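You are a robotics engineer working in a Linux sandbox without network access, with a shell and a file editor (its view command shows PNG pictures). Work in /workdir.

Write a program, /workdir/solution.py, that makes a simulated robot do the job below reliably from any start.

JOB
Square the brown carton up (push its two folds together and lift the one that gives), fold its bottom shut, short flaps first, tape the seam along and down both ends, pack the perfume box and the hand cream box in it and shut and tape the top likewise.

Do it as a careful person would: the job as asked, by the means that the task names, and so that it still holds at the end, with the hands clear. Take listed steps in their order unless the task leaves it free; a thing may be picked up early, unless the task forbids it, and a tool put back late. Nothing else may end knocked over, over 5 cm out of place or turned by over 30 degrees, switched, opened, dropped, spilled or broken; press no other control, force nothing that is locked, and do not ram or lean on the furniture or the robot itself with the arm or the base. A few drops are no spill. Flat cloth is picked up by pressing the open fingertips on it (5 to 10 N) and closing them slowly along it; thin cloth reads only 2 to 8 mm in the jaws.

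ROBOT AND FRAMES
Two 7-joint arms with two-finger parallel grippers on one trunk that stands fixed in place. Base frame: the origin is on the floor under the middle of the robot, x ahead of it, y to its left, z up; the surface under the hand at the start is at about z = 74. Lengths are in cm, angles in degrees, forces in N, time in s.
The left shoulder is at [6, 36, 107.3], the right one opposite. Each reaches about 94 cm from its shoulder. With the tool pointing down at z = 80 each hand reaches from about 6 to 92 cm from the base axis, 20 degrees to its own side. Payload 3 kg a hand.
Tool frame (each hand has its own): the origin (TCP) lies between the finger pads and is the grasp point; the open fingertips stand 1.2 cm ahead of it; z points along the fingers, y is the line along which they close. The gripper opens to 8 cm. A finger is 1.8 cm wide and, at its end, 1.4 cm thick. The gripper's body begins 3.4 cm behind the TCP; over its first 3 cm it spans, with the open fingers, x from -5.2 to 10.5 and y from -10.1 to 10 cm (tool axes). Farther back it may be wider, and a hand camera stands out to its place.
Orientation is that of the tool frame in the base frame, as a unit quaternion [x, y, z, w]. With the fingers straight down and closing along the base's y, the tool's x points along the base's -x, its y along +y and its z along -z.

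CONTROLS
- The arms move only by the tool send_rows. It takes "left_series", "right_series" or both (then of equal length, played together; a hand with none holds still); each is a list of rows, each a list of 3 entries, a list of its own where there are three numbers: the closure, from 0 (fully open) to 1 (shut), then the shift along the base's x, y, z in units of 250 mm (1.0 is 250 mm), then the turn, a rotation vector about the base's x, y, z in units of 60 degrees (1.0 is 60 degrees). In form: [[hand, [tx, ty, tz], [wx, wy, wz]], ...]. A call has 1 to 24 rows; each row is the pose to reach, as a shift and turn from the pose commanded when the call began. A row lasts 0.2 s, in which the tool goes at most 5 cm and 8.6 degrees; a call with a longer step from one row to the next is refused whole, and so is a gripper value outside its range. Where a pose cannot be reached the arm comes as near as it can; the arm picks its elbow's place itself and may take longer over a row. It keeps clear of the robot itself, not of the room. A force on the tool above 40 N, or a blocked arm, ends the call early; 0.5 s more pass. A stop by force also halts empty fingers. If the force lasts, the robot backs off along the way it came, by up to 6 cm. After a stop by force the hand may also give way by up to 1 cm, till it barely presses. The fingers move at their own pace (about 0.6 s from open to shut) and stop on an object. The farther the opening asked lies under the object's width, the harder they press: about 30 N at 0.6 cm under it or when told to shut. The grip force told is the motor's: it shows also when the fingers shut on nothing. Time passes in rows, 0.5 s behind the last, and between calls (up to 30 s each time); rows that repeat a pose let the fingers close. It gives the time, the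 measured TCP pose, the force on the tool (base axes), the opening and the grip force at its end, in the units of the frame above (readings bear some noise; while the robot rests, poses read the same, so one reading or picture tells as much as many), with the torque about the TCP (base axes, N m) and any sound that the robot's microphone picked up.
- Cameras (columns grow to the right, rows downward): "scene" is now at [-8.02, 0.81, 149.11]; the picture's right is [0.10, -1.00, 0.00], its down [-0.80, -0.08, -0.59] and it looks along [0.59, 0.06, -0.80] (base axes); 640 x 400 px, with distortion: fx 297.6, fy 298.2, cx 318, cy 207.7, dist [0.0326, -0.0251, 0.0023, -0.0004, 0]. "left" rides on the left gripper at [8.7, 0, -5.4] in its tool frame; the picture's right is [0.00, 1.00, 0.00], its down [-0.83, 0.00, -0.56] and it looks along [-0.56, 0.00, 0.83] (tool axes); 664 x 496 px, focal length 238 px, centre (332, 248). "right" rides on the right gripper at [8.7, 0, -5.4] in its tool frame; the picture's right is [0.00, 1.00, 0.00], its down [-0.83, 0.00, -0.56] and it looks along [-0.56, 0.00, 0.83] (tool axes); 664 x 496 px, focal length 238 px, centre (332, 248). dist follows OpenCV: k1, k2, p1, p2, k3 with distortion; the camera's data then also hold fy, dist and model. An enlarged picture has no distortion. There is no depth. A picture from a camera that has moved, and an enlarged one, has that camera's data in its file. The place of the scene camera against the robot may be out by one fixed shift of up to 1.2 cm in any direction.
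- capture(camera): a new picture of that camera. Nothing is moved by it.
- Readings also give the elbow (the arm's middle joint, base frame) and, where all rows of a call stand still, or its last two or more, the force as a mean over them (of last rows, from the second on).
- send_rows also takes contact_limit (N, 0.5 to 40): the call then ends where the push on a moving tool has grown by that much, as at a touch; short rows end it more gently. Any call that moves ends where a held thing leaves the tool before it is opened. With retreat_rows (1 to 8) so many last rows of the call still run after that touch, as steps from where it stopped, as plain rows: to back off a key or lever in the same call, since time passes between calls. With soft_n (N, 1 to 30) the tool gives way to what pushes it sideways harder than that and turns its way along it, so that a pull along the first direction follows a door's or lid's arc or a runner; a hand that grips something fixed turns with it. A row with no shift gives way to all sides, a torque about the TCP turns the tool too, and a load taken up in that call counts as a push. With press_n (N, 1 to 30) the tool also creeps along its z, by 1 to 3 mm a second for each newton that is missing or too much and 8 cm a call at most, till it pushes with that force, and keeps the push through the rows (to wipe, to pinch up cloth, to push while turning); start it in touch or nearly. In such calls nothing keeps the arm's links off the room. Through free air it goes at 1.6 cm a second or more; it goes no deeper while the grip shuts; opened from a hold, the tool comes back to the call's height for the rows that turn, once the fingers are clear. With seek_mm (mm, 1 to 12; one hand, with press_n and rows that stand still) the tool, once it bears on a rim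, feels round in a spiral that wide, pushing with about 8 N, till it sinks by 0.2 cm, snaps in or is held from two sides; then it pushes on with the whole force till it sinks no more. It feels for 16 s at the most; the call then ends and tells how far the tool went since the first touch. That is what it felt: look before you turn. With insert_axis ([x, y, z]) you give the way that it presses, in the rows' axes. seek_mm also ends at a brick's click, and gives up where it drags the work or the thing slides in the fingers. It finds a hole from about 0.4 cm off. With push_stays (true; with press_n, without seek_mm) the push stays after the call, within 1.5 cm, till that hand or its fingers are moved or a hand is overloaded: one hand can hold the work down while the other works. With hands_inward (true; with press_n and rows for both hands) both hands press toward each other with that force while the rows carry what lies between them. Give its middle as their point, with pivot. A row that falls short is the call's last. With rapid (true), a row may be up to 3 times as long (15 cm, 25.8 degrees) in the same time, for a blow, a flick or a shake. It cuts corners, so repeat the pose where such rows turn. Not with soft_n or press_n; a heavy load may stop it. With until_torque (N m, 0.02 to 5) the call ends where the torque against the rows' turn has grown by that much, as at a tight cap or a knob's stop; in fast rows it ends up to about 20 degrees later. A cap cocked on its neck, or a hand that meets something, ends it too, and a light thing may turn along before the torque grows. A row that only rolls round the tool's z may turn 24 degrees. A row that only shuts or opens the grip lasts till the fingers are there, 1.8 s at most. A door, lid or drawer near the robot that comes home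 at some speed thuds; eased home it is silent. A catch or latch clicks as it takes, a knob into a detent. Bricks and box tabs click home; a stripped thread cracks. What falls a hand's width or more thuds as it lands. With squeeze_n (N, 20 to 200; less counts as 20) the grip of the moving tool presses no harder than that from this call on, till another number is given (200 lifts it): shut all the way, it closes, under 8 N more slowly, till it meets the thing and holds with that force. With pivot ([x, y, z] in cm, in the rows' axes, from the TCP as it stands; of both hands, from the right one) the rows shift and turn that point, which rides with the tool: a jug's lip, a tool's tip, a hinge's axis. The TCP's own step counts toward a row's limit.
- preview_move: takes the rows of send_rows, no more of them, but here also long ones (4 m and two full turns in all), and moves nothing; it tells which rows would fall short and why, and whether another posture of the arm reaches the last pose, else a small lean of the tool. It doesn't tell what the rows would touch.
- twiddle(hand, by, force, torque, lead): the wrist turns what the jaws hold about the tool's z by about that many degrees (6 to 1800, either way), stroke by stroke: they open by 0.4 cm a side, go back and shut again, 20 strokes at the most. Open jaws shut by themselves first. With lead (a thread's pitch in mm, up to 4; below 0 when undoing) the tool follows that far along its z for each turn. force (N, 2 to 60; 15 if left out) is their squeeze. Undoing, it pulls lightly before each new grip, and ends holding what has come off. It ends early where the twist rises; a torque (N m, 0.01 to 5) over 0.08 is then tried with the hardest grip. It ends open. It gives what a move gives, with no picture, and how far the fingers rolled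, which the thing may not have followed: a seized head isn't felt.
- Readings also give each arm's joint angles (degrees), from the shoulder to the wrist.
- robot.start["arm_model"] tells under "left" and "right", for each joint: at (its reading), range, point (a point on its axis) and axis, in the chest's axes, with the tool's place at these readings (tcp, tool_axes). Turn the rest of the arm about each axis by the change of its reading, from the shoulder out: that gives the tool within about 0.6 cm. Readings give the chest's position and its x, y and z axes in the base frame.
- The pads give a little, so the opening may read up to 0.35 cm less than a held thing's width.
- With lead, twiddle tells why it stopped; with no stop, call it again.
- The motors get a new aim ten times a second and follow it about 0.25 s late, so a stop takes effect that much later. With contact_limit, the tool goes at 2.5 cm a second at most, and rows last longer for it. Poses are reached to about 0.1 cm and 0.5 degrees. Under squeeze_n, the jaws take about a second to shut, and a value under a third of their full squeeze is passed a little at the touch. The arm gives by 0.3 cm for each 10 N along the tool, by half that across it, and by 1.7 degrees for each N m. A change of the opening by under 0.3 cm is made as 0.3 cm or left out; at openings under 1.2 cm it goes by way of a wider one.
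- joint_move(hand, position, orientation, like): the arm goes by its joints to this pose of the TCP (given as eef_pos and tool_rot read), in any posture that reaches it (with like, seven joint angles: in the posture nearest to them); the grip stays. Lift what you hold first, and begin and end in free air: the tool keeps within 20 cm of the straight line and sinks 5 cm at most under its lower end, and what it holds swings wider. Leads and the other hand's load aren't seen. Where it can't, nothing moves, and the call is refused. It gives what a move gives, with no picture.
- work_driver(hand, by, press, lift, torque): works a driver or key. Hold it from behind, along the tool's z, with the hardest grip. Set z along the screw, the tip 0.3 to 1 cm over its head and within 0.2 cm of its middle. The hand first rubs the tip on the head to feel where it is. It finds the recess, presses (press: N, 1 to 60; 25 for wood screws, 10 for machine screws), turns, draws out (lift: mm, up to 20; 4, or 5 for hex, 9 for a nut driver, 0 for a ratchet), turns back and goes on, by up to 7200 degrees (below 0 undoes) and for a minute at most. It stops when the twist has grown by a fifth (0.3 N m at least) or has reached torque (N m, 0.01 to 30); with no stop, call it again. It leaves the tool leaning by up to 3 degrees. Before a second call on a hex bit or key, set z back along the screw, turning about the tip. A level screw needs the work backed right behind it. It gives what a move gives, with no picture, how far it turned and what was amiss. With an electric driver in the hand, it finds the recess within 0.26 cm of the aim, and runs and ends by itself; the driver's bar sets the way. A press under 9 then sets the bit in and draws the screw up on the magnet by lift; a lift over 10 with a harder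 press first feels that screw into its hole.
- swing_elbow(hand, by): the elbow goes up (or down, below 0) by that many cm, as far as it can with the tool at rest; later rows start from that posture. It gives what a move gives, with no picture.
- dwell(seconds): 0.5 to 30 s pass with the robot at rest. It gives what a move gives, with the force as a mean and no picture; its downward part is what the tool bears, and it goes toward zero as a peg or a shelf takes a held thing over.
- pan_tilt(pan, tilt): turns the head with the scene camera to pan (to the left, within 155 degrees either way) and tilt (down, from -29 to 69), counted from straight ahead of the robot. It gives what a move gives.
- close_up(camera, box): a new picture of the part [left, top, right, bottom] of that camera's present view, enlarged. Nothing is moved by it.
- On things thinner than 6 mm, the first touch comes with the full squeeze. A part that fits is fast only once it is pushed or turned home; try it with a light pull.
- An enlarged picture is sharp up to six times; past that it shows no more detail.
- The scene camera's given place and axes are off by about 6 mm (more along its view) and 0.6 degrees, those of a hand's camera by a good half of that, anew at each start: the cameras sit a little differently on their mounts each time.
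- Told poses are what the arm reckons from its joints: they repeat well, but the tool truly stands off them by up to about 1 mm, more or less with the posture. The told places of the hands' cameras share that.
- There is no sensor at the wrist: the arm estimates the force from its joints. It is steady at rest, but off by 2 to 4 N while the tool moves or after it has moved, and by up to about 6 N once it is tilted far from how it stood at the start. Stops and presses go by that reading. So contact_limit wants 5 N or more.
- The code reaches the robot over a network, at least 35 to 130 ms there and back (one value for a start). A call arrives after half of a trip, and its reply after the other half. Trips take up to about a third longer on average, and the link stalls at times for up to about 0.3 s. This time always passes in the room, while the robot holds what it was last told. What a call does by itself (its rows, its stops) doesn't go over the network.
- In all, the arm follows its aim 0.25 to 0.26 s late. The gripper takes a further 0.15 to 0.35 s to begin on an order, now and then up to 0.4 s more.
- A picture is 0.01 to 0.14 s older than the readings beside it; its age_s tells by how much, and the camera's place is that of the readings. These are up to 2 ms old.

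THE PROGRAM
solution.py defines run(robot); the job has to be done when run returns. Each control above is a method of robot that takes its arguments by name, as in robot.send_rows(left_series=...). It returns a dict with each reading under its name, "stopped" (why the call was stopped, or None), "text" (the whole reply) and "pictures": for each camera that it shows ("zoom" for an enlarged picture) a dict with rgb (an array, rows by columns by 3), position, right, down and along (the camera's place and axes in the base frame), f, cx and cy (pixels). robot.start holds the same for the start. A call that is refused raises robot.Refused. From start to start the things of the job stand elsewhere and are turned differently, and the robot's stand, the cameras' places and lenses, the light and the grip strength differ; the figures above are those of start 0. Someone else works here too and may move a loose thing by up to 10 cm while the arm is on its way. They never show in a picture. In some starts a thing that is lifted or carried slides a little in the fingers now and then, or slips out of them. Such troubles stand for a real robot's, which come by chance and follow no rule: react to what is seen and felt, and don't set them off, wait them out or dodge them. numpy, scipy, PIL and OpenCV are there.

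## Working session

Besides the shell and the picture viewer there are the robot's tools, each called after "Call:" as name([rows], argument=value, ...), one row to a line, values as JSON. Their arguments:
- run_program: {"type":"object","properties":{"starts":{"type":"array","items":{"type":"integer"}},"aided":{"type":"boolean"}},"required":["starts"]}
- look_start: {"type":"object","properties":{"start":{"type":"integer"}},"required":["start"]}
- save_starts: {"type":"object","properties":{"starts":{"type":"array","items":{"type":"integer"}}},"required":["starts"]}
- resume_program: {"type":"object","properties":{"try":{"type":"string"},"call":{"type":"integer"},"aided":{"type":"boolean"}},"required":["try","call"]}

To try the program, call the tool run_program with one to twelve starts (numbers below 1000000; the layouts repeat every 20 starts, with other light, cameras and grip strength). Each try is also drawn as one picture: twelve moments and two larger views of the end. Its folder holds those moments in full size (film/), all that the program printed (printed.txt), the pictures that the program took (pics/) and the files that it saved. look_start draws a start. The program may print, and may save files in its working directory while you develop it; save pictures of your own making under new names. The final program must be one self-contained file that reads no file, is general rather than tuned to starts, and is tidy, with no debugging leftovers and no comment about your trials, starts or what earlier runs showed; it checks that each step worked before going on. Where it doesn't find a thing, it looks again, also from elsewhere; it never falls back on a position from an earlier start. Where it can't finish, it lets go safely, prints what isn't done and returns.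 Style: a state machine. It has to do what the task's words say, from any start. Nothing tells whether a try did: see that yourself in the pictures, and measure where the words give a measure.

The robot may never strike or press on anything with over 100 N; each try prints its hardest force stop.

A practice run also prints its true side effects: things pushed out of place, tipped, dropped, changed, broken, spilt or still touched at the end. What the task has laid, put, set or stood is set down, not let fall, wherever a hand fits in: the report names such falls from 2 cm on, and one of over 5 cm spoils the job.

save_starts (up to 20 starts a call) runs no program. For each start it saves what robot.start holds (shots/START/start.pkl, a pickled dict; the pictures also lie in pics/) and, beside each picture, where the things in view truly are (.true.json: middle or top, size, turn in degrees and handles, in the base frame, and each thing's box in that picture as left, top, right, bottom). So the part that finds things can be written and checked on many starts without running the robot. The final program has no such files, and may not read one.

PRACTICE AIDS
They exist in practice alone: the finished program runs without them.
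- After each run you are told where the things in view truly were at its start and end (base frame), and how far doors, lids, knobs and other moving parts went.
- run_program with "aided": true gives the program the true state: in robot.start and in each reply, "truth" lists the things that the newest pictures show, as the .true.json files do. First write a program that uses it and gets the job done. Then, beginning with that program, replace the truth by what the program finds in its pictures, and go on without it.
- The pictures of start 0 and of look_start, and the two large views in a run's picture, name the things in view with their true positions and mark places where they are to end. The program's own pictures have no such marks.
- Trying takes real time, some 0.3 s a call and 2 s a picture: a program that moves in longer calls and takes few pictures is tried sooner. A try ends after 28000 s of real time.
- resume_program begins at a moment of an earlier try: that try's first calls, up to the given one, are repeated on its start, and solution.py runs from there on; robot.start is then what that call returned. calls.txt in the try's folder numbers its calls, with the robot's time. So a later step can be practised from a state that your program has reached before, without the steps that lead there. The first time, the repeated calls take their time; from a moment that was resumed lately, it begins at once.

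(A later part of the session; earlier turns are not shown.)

View /workdir/dev/a.png

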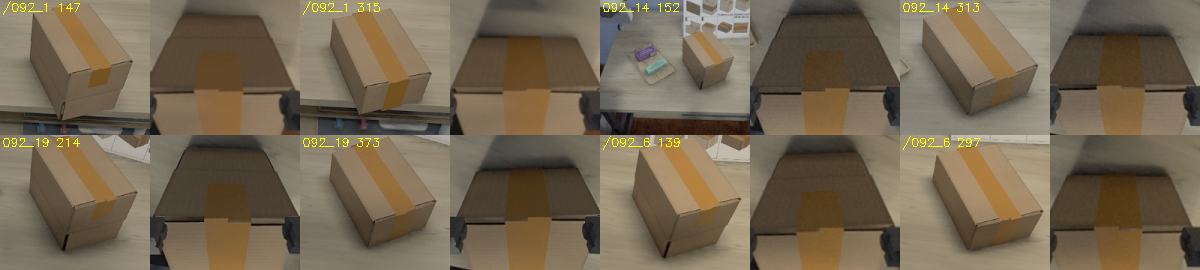

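```bash
cd /workdir && wc -l dev/src/*.py && cat dev/build.sh && cat dev/src/10_base.py
```

```text
  282 dev/src/10_base.py
  248 dev/src/20_vision.py
  322 dev/src/30_poses.py
  160 dev/src/35_eyes.py
  105 dev/src/38_roller.py
  555 dev/src/40_job.py
   93 dev/src/dev_tail.py
   65 dev/src/truth_eyes.py
 1830 total
# build.sh [final | EXTRA_FILE]
cd /workdir/dev/src; F="10_base.py 20_vision.py 30_poses.py 35_eyes.py 38_roller.py 40_job.py"
if [ "$1" = final ]; then cat $F > /workdir/solution.py; else cat $F dev_tail.py $1 > /workdir/solution.py; fi; python3 -m py_compile /workdir/solution.py
"""Erect the brown carton, tape its bottom, pack two boxes and tape its top.

Lengths are in cm and angles in degrees, all in the base frame. The job runs as a
state machine (class Job); every state looks at its result before the next begins.
"""
import itertools
import math
from collections import Counter, namedtuple
from contextlib import suppress

import cv2
import numpy as np
from scipy.ndimage import minimum_filter
from scipy.spatial.transform import Rotation
from scipy.stats import theilslopes

X, Y, Z = np.eye(3)
HANDS = ('left', 'right')
SIDE = {'left': -1, 'right': 1}
SHOULDER = {'left': np.array([6.0, 36.0, 107.3]), 'right': np.array([6.0, -36.0, 107.3])}
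TABLE = 74.0

# The carton. Its creases lie on the inner faces of the card.
LENGTH, WIDTH, CARD, FLAP = 22.0, 15.0, 0.36, 7.55
LONG_WALL, SHORT_WALL = 9.6, 8.8
HALF_LENGTH, HALF_WIDTH = LENGTH / 2 + CARD, WIDTH / 2 + CARD
OPEN_END = LONG_WALL / 2 + FLAP     # from the middle of the walls to the flaps' free edges
SHUT_END = LONG_WALL / 2 + 0.2      # ... and to the outside of shut flaps
FLAT_HALF = (LENGTH + WIDTH) / 2
MIDDLE_HEIGHT = {'bottom up': OPEN_END, 'upright': SHUT_END}

# How the carton stands, and how far the short and the long flaps of its upper end lean inward.
# While it is flat or lying, short is the angle of its short walls.
Stage = namedtuple('Stage', 'stance short long')
FLAT = Stage('flat', 2, 0)
FOLDED, CREASED, SPREAD = 92, 50, -50

# The goods, in the order in which they are stacked, and the tray under them.
GOODS = {'perfume box': (11.5, 5.0, 3.8), 'hand cream box': (12.5, 4.2, 3.4)}
TRAY_SIZE, TRAY_FLOOR = (27.0, 17.0, 1.2), TABLE + 0.5

# The tape gun in its own frame: x toward the nose, z along the roll's axle.
GUN_ROLL, GUN_ROLL_RADIUS = np.array([3.6, 0.8, 0.0]), 5.45
GUN_ROLLER, GUN_ROLLER_RADIUS = np.array([14.15, -5.05, 0.0]), 1.2
GUN_GRIP = np.array([-3.8, -1.6, 0.0])
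GUN_HANDLE, GUN_HANDLE_X = 2.25, (-15.3, -2.5)
GUN_PLATE = [(-4.0, 2.5), (5.0, 2.8), (14.8, -4.0), (14.0, -6.0), (-4.0, -2.8)]
GUN_TAPE = [[(8.2, 3.7), (13.2, -4.3)], [(15.0, -4.2), (13.0, -2.4)]]
GUN_NOSE, GUN_HEIGHT = 15.35, 5.8

TIP, PAD = 1.1, 0.85                # the fingertip's edges lie at tool z = TIP, x = +-PAD
WRIST = 20.7                        # ... and the wrist joint this far behind the TCP


class Trouble(Exception):
    """A step did not go as planned."""


# ---------------------------------------------------------------- geometry

def heading(yaw):
    return np.array([math.cos(math.radians(yaw)), math.sin(math.radians(yaw)), 0.0])


def yaw_of(vector):
    return math.degrees(math.atan2(vector[1], vector[0]))


def wrap(angle, period=360.0):
    return (angle + period / 2) % period - period / 2


def turn(axis, angle):
    return Rotation.from_rotvec(np.asarray(axis) * math.radians(angle)).as_matrix()


def rotation_vector(R):
    return np.degrees(Rotation.from_matrix(R).as_rotvec())


def tool(camera_yaw, lean_yaw=0.0, lean=0.0):
    """The tool pointing down, its camera toward one yaw and its top leaning toward another."""
    x = heading(camera_yaw)
    return turn(heading(lean_yaw + 90), lean) @ np.column_stack([x, np.cross(x, Z), -Z])


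class Pose(namedtuple('Pose', 'p R')):
    def by(self, shift):
        return Pose(self.p + shift, self.R)

    def up(self, height):
        return self.by(Z * height)

    def at_height(self, z):
        return self.up(z - self.p[2])


class Spot(namedtuple('Spot', 'x y yaw')):
    """A place and a direction on the table."""

    @property
    def along(self):
        return heading(self.yaw)

    @property
    def across(self):
        return heading(self.yaw + 90)

    def at(self, along=0.0, across=0.0, z=TABLE):
        return np.array([self.x, self.y, z]) + self.along * along + self.across * across

    def moved(self, along=0.0, across=0.0, yaw=0.0):
        return Spot(*self.at(along, across)[:2], self.yaw + yaw)

    def toward(self, other, share):
        return Spot(*(np.array(self) + (np.array(other) - np.array(self)) * share))

    def facing(self, yaw, period=180.0):
        """The same thing, described by its direction nearest to this yaw."""
        return Spot(self.x, self.y, yaw + wrap(self.yaw - yaw, period))

    def distance(self, other):
        return math.hypot(self.x - other.x, self.y - other.y)

    def near(self, other, distance, angle):
        return self.distance(other) <= distance and abs(wrap(self.yaw - other.yaw)) <= angle


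# ---------------------------------------------------------------- arms

def in_reach(hand, pose):
    """Whether the wrist stays within the length of the arm from the shoulder."""
    arm = pose.p - WRIST * pose.R[:, 2] - SHOULDER[hand]
    along = arm @ pose.R[:, 2]
    return math.hypot(along, math.sqrt(arm @ arm - along ** 2) - 8.8) < 70


class Leg:
    """The straight way between two poses; a wide swivel goes the way round that the wrist allows."""

    MIDDLE_YAW = {'left': 110, 'right': 230}

    def __init__(self, hand, start, end):
        first, last = (wrap(yaw_of(pose.R[:, 0]) - self.MIDDLE_YAW[hand]) for pose in (start, end))
        pointing_down = max(start.R[2, 2], end.R[2, 2]) < -0.7
        self.start, self.shift = start, end.p - start.p
        self.swivel = last - first if pointing_down and abs(last - first) > 120 else 0.0
        self.spin = rotation_vector(turn(Z, -self.swivel) @ end.R @ start.R.T)

    def rows_needed(self, step):
        return max(1, math.ceil(np.linalg.norm(self.shift) / step - 1e-6),
                   math.ceil((abs(self.swivel) + np.linalg.norm(self.spin)) / 8 - 1e-6))

    def pose(self, share):
        return Pose(self.start.p + self.shift * share,
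                    turn(Z, self.swivel * share) @ turn(self.spin, share) @ self.start.R)


class Arms:
    """Turns lists of poses into calls of the robot and keeps track of what it was told."""

    PARK = {'left': Pose(np.array([45.0, 26.0, 110.0]), tool(180, 180, 10)),
            'right': Pose(np.array([45.0, -44.0, 110.0]), tool(180, 180, 10))}
    PARK_JOINTS = {'left': [2.6, -33.1, 11.4, 145.7, 6.7, 66.9, 9.6],
                   'right': [-8.3, -33.4, -3.8, 146.5, -2.2, 66.8, -10.5]}
    CLEAR_HEIGHT = 107.0

    def __init__(self, robot):
        self.robot = robot
        self.reply = robot.start
        self.aim = {hand: self.pose(hand) for hand in HANDS}
        self.closure = {hand: min(1.0, max(0.0, 1 - self.opening(hand) / 8)) for hand in HANDS}
        self.sounds = ''

    def pose(self, hand):
        return Pose(np.array(self.reply[hand + '_eef_pos'], float),
                    Rotation.from_quat(self.reply[hand + '_tool_rot']).as_matrix())

    def opening(self, hand):
        return self.reply[hand + '_grip_width']

    def holds(self, hand):
        return self.closure[hand] == 1 and 1.5 < self.opening(hand) < 6

    def sync(self, *hands):
        for hand in hands or HANDS:
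            self.aim[hand] = self.pose(hand)

    def call(self, control, **arguments):
        try:
            self.reply = getattr(self.robot, control)(**arguments)
        except self.robot.Refused as refusal:
            raise Trouble('%s was refused: %s' % (control, refusal))
        self.sounds += ' '.join(line for line in self.reply['text'].split('\n') if 'heard' in line)
        return self.reply['stopped']

    def heard(self, sound):
        """Whether this sound came since the last time of asking."""
        sounds, self.sounds = self.sounds, ''
        return sound in sounds

    def play(self, paths, step=4.5, hold=0, **options):
        """Move the hands together through their lists of poses; True if a touch ended the move."""
        rows = {hand: [self.aim[hand]] for hand in paths}
        for poses in zip(*paths.values()):
            legs = {hand: Leg(hand, rows[hand][-1], pose) for hand, pose in zip(paths, poses)}
            count = max(leg.rows_needed(step) for leg in legs.values())
            for hand, leg in legs.items():
                rows[hand] += [leg.pose(k / count) for k in range(1, count + 1)]
        rows = {hand: poses[1:] + poses[-1:] * hold for hand, poses in rows.items()}
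        for first in range(0, max(map(len, rows.values())), 24):
            if self.send({hand: rows[hand][first:first + 24] for hand in paths}, options):
                return True
        return False

    def send(self, rows, options):
        series = {hand + '_series': [[float(self.closure[hand]), ((p - self.aim[hand].p) / 25).tolist(),
                                      (rotation_vector(R @ self.aim[hand].R.T) / 60).tolist()]
                                     for p, R in poses] for hand, poses in rows.items()}
        stopped = self.call('send_rows', **series, **options)
        for hand in set(HANDS) - set(rows):
            self.sync(hand)
        if stopped:
            self.sync(*rows)
            if 'as much as was asked' in stopped:
                return True
            raise Trouble(stopped)
        for hand, poses in rows.items():
            self.aim[hand], pose = poses[-1], self.pose(hand)
            if 'press_n' in options:
                self.sync(hand)
            elif (np.linalg.norm(pose.p - poses[-1].p) > 1.6
                  or np.linalg.norm(rotation_vector(pose.R @ poses[-1].R.T)) > 5):
                self.sync(*rows)
                raise Trouble('the %s hand did not reach its pose' % hand)
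        return False

    def move(self, hand, poses, brace=False, **options):
        """Move one hand; with brace the other keeps pushing as it does."""
        paths = {hand: poses}
        if brace:
            other = HANDS[hand == 'left']
            paths[other] = [self.aim[other]] * len(poses)
        return self.play(paths, **options)

    def both(self, pose_of, ways, **options):
        """Move both hands through pose_of(hand, *way) for each way."""
        return self.play({hand: [pose_of(hand, *way) for way in ways] for hand in HANDS}, **options)

    def grip(self, hand, closure, **options):
        self.closure[hand] = closure
        self.move(hand, [self.aim[hand]], hold=6, **options)

    def touch(self, hand, direction, reach, step=0.06):
        """Feel slowly along a direction; True if something was met. The first stop may be the force reading's whim."""
        goal = self.aim[hand].by(direction * reach)
        return all(self.move(hand, [goal], step=step, contact_limit=5) for _ in range(2))

    def ease(self, hand, poses):
        """Go slowly through poses near things, where nothing should be met."""
        if self.move(hand, poses, step=0.5, hold=1, contact_limit=12):
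            raise Trouble('the %s hand met something on its way' % hand)

    def park(self, *hands):
        """Lift the hands clear and bring the arms to their resting posture, out of the scene's view."""
        hands = hands or HANDS
        paths = {}
        for hand in hands:
            lifted, goal = self.aim[hand].at_height(max(self.aim[hand].p[2], self.CLEAR_HEIGHT)), self.PARK[hand].p
            paths[hand] = [lifted, lifted.by(0.2 * (goal - lifted.p))]
        with suppress(Trouble):
            self.play(paths)
        for hand in hands:
            if self.aim[hand].p[2] < TABLE + 13:
                raise Trouble('the %s hand could not be lifted clear' % hand)
            self.swing(hand, self.PARK[hand], self.PARK_JOINTS[hand])

    def swing(self, hand, pose, joints):
        """Go through free air to a pose, in the posture nearest to these joint angles."""
        self.call('joint_move', hand=hand, position=pose.p.tolist(), like=joints,
                  orientation=Rotation.from_matrix(pose.R).as_quat().tolist())
        self.sync(hand)
```

```bash
cd /workdir && sed -n 1,420p dev/src/40_job.py
```

```text
# ---------------------------------------------------------------- the job

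class Job:
    """The state machine. Each state is a method that returns the next state.

    A working state first names the stages in which it may leave the carton. Then inspect
    sees which of them it is in, and picks the state that follows from there.
    """

    VISITS = {'inspect': 99, 'place_flat': 10, 'recover': 10, 'pack': 6, 'take_gun': 7, 'tape': 7, 'fetch_gun': 20,
              'set_carton': 8, 'check_box': 10, 'check_tape': 7}
    PARTS = ['square the carton up', 'shut its bottom', 'tape its bottom', 'pack the perfume box',
             'pack the hand cream box', 'shut its top', 'tape its top']

    def __init__(self, robot):
        self.arms, self.eyes = Arms(robot), Eyes(robot)
        self.room = self.station = self.carton = self.view = None
        self.stage, self.expected = FLAT, {}
        self.gun_home, self.gun_away, self.roller = None, False, None
        self.packed, self.box_is, self.box_home, self.askew = [], 'outside', None, False
        self.done, self.visits, self.failures = set(), Counter(), 0

    def run(self):
        state = self.survey
        while state:
            state = self.step(state)

    def step(self, state):
        name = state.__name__
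        self.visits[name, self.stage.stance] += 1
        if self.visits[name, self.stage.stance] > self.VISITS.get(name, 4):
            return self.give_up
        try:
            state, self.failures = state(), 0
        except Trouble as trouble:
            print('%s: %s' % (name, trouble))
            self.failures += 1
            state = self.recover if self.failures < 3 else self.put_down
        return state

    @property
    def middle(self):
        """The height of the middle of the walls."""
        return TABLE + MIDDLE_HEIGHT[self.stage.stance]

    @property
    def top(self):
        return self.middle + SHUT_END

    @property
    def solids(self):
        return placed(carton_model(*self.stage), self.carton)

    @property
    def taping_spot(self):
        """Where the gun can follow the seam."""
        return self.station._replace(yaw=np.interp(self.station.x, [56, 65], [205, 189]))

    def expect(self, spot, **change):
        self.expected[self.stage._replace(**change)] = spot

    # ---- looking and deciding

    def survey(self):
        self.arms.park()
        edge, leaflet, goods, self.gun_home, self.carton = self.eyes.survey()
        self.room = Room(edge, furnish(leaflet, goods, self.gun_home))
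        self.station = self.room.station()
        self.expect(self.carton)
        return self.place_flat

    def inspect(self):
        self.arms.park()
        self.stage, seen, self.view = self.eyes.carton(self.expected)
        planned = self.expected[self.stage]
        seen = seen.facing(planned.yaw)
        self.carton = seen._replace(yaw=planned.yaw) if seen.near(planned, 3, 3.5) else seen
        self.expected = {self.stage: self.carton}
        return self.decide()

    def decide(self):
        stance, short, long = self.stage
        if self.gun_away:
            return self.fetch_gun
        if stance == 'flat':
            return self.place_flat
        if stance == 'lying':
            return self.check_walls
        if stance == 'on end':
            return self.turn_onto_bottom
        if stance == 'upright' and len(self.packed) < len(GOODS):
            if long != SPREAD:
                return self.open_top
            return self.pack if self.box_is == 'outside' else self.check_box
        if long in (SPREAD, 0):
            return self.check_short_flaps if short else self.fold_short_flaps
        return self.check_tape if long == 90 else self.take_gun

    def check_walls(self):
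        angle, seen = wall_angle(self.view, self.carton)
        self.stage, self.carton = self.stage._replace(short=angle), seen._replace(yaw=self.carton.yaw)
        if angle < 77:
            return self.square
        self.done.add('square the carton up')
        return self.stand_up

    def check_short_flaps(self):
        """The long flaps jam on short flaps that stand up too far."""
        down = min(short_flap_angles(self.view, self.carton, self.middle - TABLE)) > 78
        return self.fold_long_flaps if down else self.fold_short_flaps

    def check_tape(self):
        """Look at the seam and the near wall from the head, and at the far wall from the right hand."""
        seam, near, far = tape_points(self.carton, self.top)
        self.arms.closure['right'] = 0.0
        lookout = Pose(self.carton.at(-HALF_LENGTH - 4.5, 0, self.top + 5), tool(self.carton.yaw - 180))
        self.arms.move('right', [lookout.at_height(106), lookout])
        behind = self.eyes.take('right')
        self.arms.park('right')
        end = 'bottom' if self.stage.stance == 'bottom up' else 'top'
        self.done.add('shut its ' + end)
        if min(self.view.share('tape', seam), self.view.share('tape', near), behind.share('tape', far)) > 0.8:
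            self.done.add('tape its ' + end)
        elif self.visits['return_gun', self.stage.stance] < 3:
            print('the tape on the %s has gaps' % end)
            return self.take_gun
        return self.turn_onto_end if end == 'bottom' else self.report

    # ---- opening the flat carton

    def place_flat(self):
        """Press on the flat carton with both hands and slide it toward where it can be opened."""
        arms, room = self.arms, self.room
        goal = room.squaring_spot(self.station)
        flat = self.carton = self.carton.facing(goal.yaw, 360)
        if flat.near(goal, 2.5, 5) and room.clearance(room.squaring_points(flat)) > min(
                1.0, room.clearance(room.squaring_points(goal)) - 0.7):
            return self.square
        path = [spot for spot in room.drag_path(flat, goal) if abs(spot.yaw - flat.yaw) < 72]
        line = 270 - (path[-1].yaw - flat.yaw) / 2
        offset = turn(Z, -flat.yaw) @ heading(line - 90) * 4

        def pose(hand, spot, height):
            return drag_pose(hand, spot.at(*offset[:2]), line + spot.yaw - flat.yaw, height)
        arms.closure = dict.fromkeys(HANDS, 1.0)
        arms.both(pose, [(flat, 22), (flat, 9)])
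        if not self.look_at_flat(flat).near(flat, 2, 5):
            return self.place_flat
        arms.both(pose, [(flat, 1.9)], step=1)
        arms.both(pose, [(flat, 1.3)], step=0.3, hold=6, press_n=7)
        sunk = {hand: pose(hand, flat, 0).p[2] - arms.aim[hand].p[2] for hand in HANDS}
        arms.both(lambda hand, spot: pose(hand, spot, -sunk[hand]), [(spot,) for spot in path],
                  step=1.2, hold=1, press_n=7)
        self.expect(path[-1])
        arms.both(pose, [(path[-1], 9)])
        self.look_at_flat(path[-1])
        return self.place_flat

    def look_at_flat(self, guess):
        self.carton = self.eyes.from_hands(HANDS, 'carton', flat_model(), guess)
        self.expect(self.carton)
        return self.carton

    def square(self):
        """Push the folds together, lift the right one, and bend the walls past square so that they stay."""
        arms, first = self.arms, self.stage.short
        flat = self.carton if self.stage == FLAT else self.carton.moved(WIDTH / 2 - fold_slide(first))

        def apart(hand, lift):
            return opening_pose(hand, flat, first, -FOLD_GAP).up(lift)
        arms.closure = dict.fromkeys(HANDS, 1.0)
        arms.both(apart, [(20 - first / 7,), (8,)])
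        if self.stage == FLAT:
            if not self.look_at_flat(flat).near(flat, 1, 2):
                return self.place_flat
            flat = self.carton
        for angle in (30, 60, 90):
            self.expect(flat.moved(fold_slide(angle) - WIDTH / 2), stance='lying', short=angle)
        arms.sync()
        arms.both(apart, [(8,), (1.5,)])
        arms.both(apart, [(0,)], step=0.4, hold=2)

        def pose(hand, angle):
            return opening_pose(hand, flat, angle, np.interp(angle, [2, 8, 20, 35], [0.7, 0.6, 0.15, 0.0]))
        arms.both(pose, [(first,)], step=0.3, hold=3)
        for angles in ([3, 4, 6, 8, 10, 13, 16, 20, 25, 30, 35, 40], range(42, 85, 2)):
            arms.both(pose, [(angle,) for angle in angles if angle > first], hold=2)

        def swing_walls(start, end, count, rise, **options):
            arms.sync('right')
            arms.move('right', [arms.aim['right'].by(fold_place(flat, angle) - fold_place(flat, start))
                                .up((start - angle) * rise) for angle in np.linspace(start, end, count)], **options)
        arms.move('right', [arms.aim['right'].up(-0.35)], hold=2, brace=True)
        arms.move('left', [arms.aim['left'].by(3 * Z - 2 * flat.along)], step=1, brace=True)
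        arms.move('left', [fold_pose('left', flat, flat.at(-FLAT_HALF - 3, 0, TABLE + 18), 0)], hold=2, brace=True)
        swing_walls(86, 130, 22, 0, hold=2, press_n=14)
        arms.call('dwell', seconds=14)
        swing_walls(132, 90, 16, 0.04, hold=1)
        return self.inspect

    # ---- turning the carton

    def tumble(self, tumble, goal, stance, pinch_yaw):
        arms, start, end = self.arms, self.carton.moved(yaw=pinch_yaw), goal.moved(yaw=pinch_yaw)
        self.expect(goal, stance=stance, short=0, long=0)

        def pose(hand, share, gap, lift):
            return tumble.pose(hand, start, end, share, gap, lift)
        arms.closure = dict.fromkeys(HANDS, Tumble.CLOSURE)
        arms.both(pose, [(0, 6, 12), (0, 2.5, 0)])
        arms.sync()
        arms.both(pose, [(0, -0.3, 0)], step=0.5, hold=3)
        arms.both(pose, [(share, -0.3, 1.2) for share in np.linspace(0, 1, 19)], step=1.5, hold=2)
        arms.both(pose, [(1, -0.3, 0.1)], step=0.4, hold=2)
        arms.both(pose, [(1, 2, 0.1)], step=0.5)
        arms.both(pose, [(1, 5, 12)])

    def stand_up(self):
        """Stand the open tube on its top flaps. The hands centre it, which tells the head's error."""
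        goal = self.station._replace(yaw=np.interp(self.station.x, [53, 62], [FOLD_YAW, 262]))
        self.tumble(STAND_UP, goal, 'bottom up', 0)
        state = self.inspect()
        if self.stage.stance == 'bottom up' and self.eyes.calibrate(goal, self.carton, 1.5):
            self.carton = goal
        return state

    def turn_onto_end(self):
        self.tumble(ONTO_END, self.station._replace(yaw=183.0), 'on end', 90)
        return self.inspect

    def turn_onto_bottom(self):
        self.tumble(ONTO_BOTTOM, self.station._replace(yaw=195.0), 'upright', 90)
        return self.inspect

    def swivel(self, goal, ways):
        """Close in on the carton's long sides by these ways, and turn it on the table between the hands."""
        arms, start = self.arms, self.carton
        arms.closure = dict.fromkeys(HANDS, 0.0)
        self.over_long_flaps()
        self.on_long_flaps([(ways[0][0], 3, 12), ways[0]])
        self.on_long_flaps(ways[1:], step=1.5)
        arms.both(lambda hand, spot: long_flap_pose(hand, spot, self.middle, *ways[-1]),
                  [(start.toward(goal, share),) for share in np.linspace(0, 1, 13)], step=1.5, hold=1)
        self.carton = goal

    def swivel_by_flaps(self, goal):
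        self.expect(goal, long=0)
        self.swivel(goal, [(self.stage.long, 2.5)] + [(angle,) for angle in np.linspace(self.stage.long, 12, 6)])

    def set_carton(self):
        """Bring a carton that was pushed aside back for taping: first along its seam, then across and round."""
        start, goal = self.carton, self.taping_spot
        ahead = (goal.at() - start.at()) @ start.along
        if abs(ahead) < 1.2:
            self.expect(goal)
            self.swivel(goal, [(0, 2.5, -3.5), (0, 0.05, -3.5)])
            self.on_long_flaps([(0, 2.5, -3.5), (0, 3, 6)], step=1)
            self.over_long_flaps()
            return self.inspect
        hand = 'left' if ahead > 0 else 'right'

        def pose(travel, *way):
            end = start.moved(SIDE[hand] * (LENGTH - WIDTH) / 2 + travel, 0, -90)
            return long_flap_pose(hand, end, self.middle, 0, *way)
        self.arms.closure[hand] = 0.0
        self.arms.move(hand, [pose(0, 3, 12).at_height(107), pose(0, 3, 8)])
        self.expect(start.moved(ahead))
        self.arms.ease(hand, [pose(0, 2.5, -3.5), pose(0, 0, -3.5), pose(ahead, 0, -3.5), pose(ahead, 2.5, -3.5)])
        return self.inspect

    def over_long_flaps(self):
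        """Both hands stand upright over the long sides, so that the elbows stay in."""
        self.arms.play({hand: [Pose(self.carton.at(0, 17 * SIDE[hand], 107), tool(yaw))]
                        for hand, yaw in zip(HANDS, (180, 260))})

    def on_long_flaps(self, ways, face=1, **options):
        self.arms.both(lambda hand, *way: long_flap_pose(hand, self.carton, self.middle, *way, face=face),
                       ways, **options)

    # ---- shutting an end

    def fold_short_flaps(self):
        """Fold both short flaps far past level and hold them there, so that they stay down."""
        def pose(hand, *way):
            return short_flap_pose(hand, self.carton, self.middle, *way)
        self.expect(self.carton, short=FOLDED)
        self.arms.closure = dict.fromkeys(HANDS, 0.0)
        self.arms.both(pose, [(0, 2.5, 13), (0, 2.5)])
        if self.askew:      # a box may lie in the flaps' way: fold less far, and for longer
            self.arms.both(pose, [(angle,) for angle in range(0, 141, 5)], hold=2, contact_limit=15)
        else:
            self.arms.both(pose, [(angle,) for angle in range(0, 161, 5)], hold=2)
        self.arms.call('dwell', seconds=30 if self.askew else 6)
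        self.arms.both(pose, [(angle,) for angle in range(120 if self.askew else 160, 55, -10)] + [(60, 1, 4.5)])
        return self.inspect

    def fold_long_flaps(self):
        """Turn the seam to where the gun can follow it, and crease the long flaps shut."""
        self.swivel_by_flaps(self.taping_spot)
        self.expect(self.carton, long=CREASED)
        self.on_long_flaps([(angle, -0.5 * angle / 90) for angle in range(18, 91, 6)], hold=12)
        self.on_long_flaps([(angle, 0.2) for angle in (80, 65, 50, 35)] + [(30, 3, 7)])
        self.over_long_flaps()
        return self.inspect

    def press_flaps(self, along, lean, approach):
        """The left hand comes down on both long flaps and keeps pressing."""
        pose = holding_pose(self.carton, along, self.top, lean)
        self.arms.closure['left'] = 0.0
        self.arms.move('left', [pose.up(approach + 4).by(-16 * self.carton.across), pose.up(approach)])
        self.arms.move('left', [pose.up(-0.1)], step=0.8)
        self.arms.move('left', [self.arms.aim['left']], hold=8, press_n=18, push_stays=True)

    def release_flaps(self):
        lifted = self.arms.aim['left'].up(5)
        self.arms.move('left', [lifted, lifted.up(3).by(-22 * self.carton.across)], brace=True)

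    # ---- the tape gun

    def on_handle(self):
        return abs(self.arms.opening('right') - GUN_HANDLE) < 0.3

    def grip_handle(self, squeeze):
        self.arms.grip('right', 1.0, squeeze_n=squeeze)
        if not self.on_handle():
            self.arms.grip('right', 0.2)
            raise Trouble('the fingers missed the handle of the tape gun')

    def take_gun(self):
        arms = self.arms
        if not self.carton.near(self.taping_spot.moved(-1.5), 3, 7):
            return self.set_carton
        roll, gun, _ = self.eyes.gun(self.solids)
        if roll or not gun.near(self.gun_home, 3.5, 20):
            return self.fetch_gun
        arms.closure['right'] = 0.2
        arms.move('right', [gun_grip_pose(gun).up(height) for height in (28, 9)])
        gun = self.eyes.from_hands(['right'], 'gun', gun_model(), gun)
        self.gun_away, self.roller = True, Roller(arms, self.carton, self.top)
        arms.ease('right', [gun_grip_pose(gun).up(height) for height in (7, 0)])
        self.grip_handle(200)
        arms.move('right', gun_raising(gun), step=2)
        if not self.on_handle():
            raise Trouble('the tape gun has turned in the fingers')
        return self.tape

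    def tape(self):
        """Roll the tape up the far wall, along the seam and down the near wall, and cut it."""
        roller = self.roller
        self.expect(self.carton, long=90)
        roller.go_behind()
        self.press_flaps(7.5, 12, 7)
        roller.check_grip()
        roller.climb_far_wall()
        roller.start_seam()
        self.release_flaps()
        roller.finish_seam()
        self.press_flaps(-6, 0, 5)
        roller.descend_near_wall()
        roller.cut()
        roller.go_aside()
        return self.return_gun

    def return_gun(self):
        self.lay_gun_down()
        self.release_flaps()
        if not self.eyes.from_hands(['right'], 'gun', gun_model(), self.gun_home).near(self.gun_home, 3.5, 20):
            raise Trouble('the tape gun is not back in its place')
        self.gun_away = False
        return self.inspect

    def lay_gun_down(self):
        arms, lowering = self.arms, gun_raising(self.gun_home, self.roller.slide)[::-1]
        arms.move('right', [lowering[0].up(2.5)])
        arms.move('right', [pose.up(1.5) for pose in lowering], step=2, contact_limit=15)
        arms.touch('right', -Z, 2.5, step=0.15)
        arms.grip('right', 0.2)
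        arms.move('right', [arms.aim['right'].up(9)])

    def fetch_gun(self):
        """Push a fallen gun over if it stands on edge, else slide it by its roll to its place or to be flipped."""
        roll, gun, _ = self.eyes.gun(self.solids)
        model, room = gun_model(roll), self.room.round_carton(self.carton, self.stage, 'gun')
        point = np.append(model[0].mean(0)[:2], model[0][:, 2].max())
        goal = Spot(self.gun_home.x - 4, -55, -90) if roll else self.gun_home
        self.gun_away = True
        if roll % 180:
            goals = [gun.moved(0, 9 * side) for side in (np.sign(roll), -np.sign(roll))]
            goal = max(goals, key=lambda goal: min(room.clearance(np.vstack(placed(model, goal))), 1))
            self.slide(*room.stroke([gun.toward(goal, k / 3) for k in range(4)], point), 1.0)
        elif not gun.near(goal, 3.5, 20):
            self.slide(*room.stroke(room.route(model, gun, goal), point), 0.4)
        elif roll:
            return self.flip_gun(gun)
        else:
            self.gun_away = False
            return self.decide()
        return self.inspect

    def flip_gun(self, gun):
        arms, (grip, *way) = self.arms, gun_flipping(gun)
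        arms.closure['right'] = 0.2
        arms.move('right', [grip.up(28), grip.up(9)])
        arms.ease('right', [grip])
        self.grip_handle(20)
        with suppress(Trouble):
            arms.move('right', way, step=1.5, hold=1)
        return self.put_down

    def slide(self, hand, poses, closure):
        """Press the fingertips on a thing and lead it through these poses."""
        arms = self.arms
        arms.closure[hand] = closure
        arms.move(hand, [poses[0].at_height(106), poses[0].up(12)])
        arms.ease(hand, [poses[0].up(2)])
        arms.move(hand, [arms.aim[hand]], hold=14, press_n=7)
        sunk = poses[0].p[2] - arms.aim[hand].p[2]
        if sunk > 2:
```

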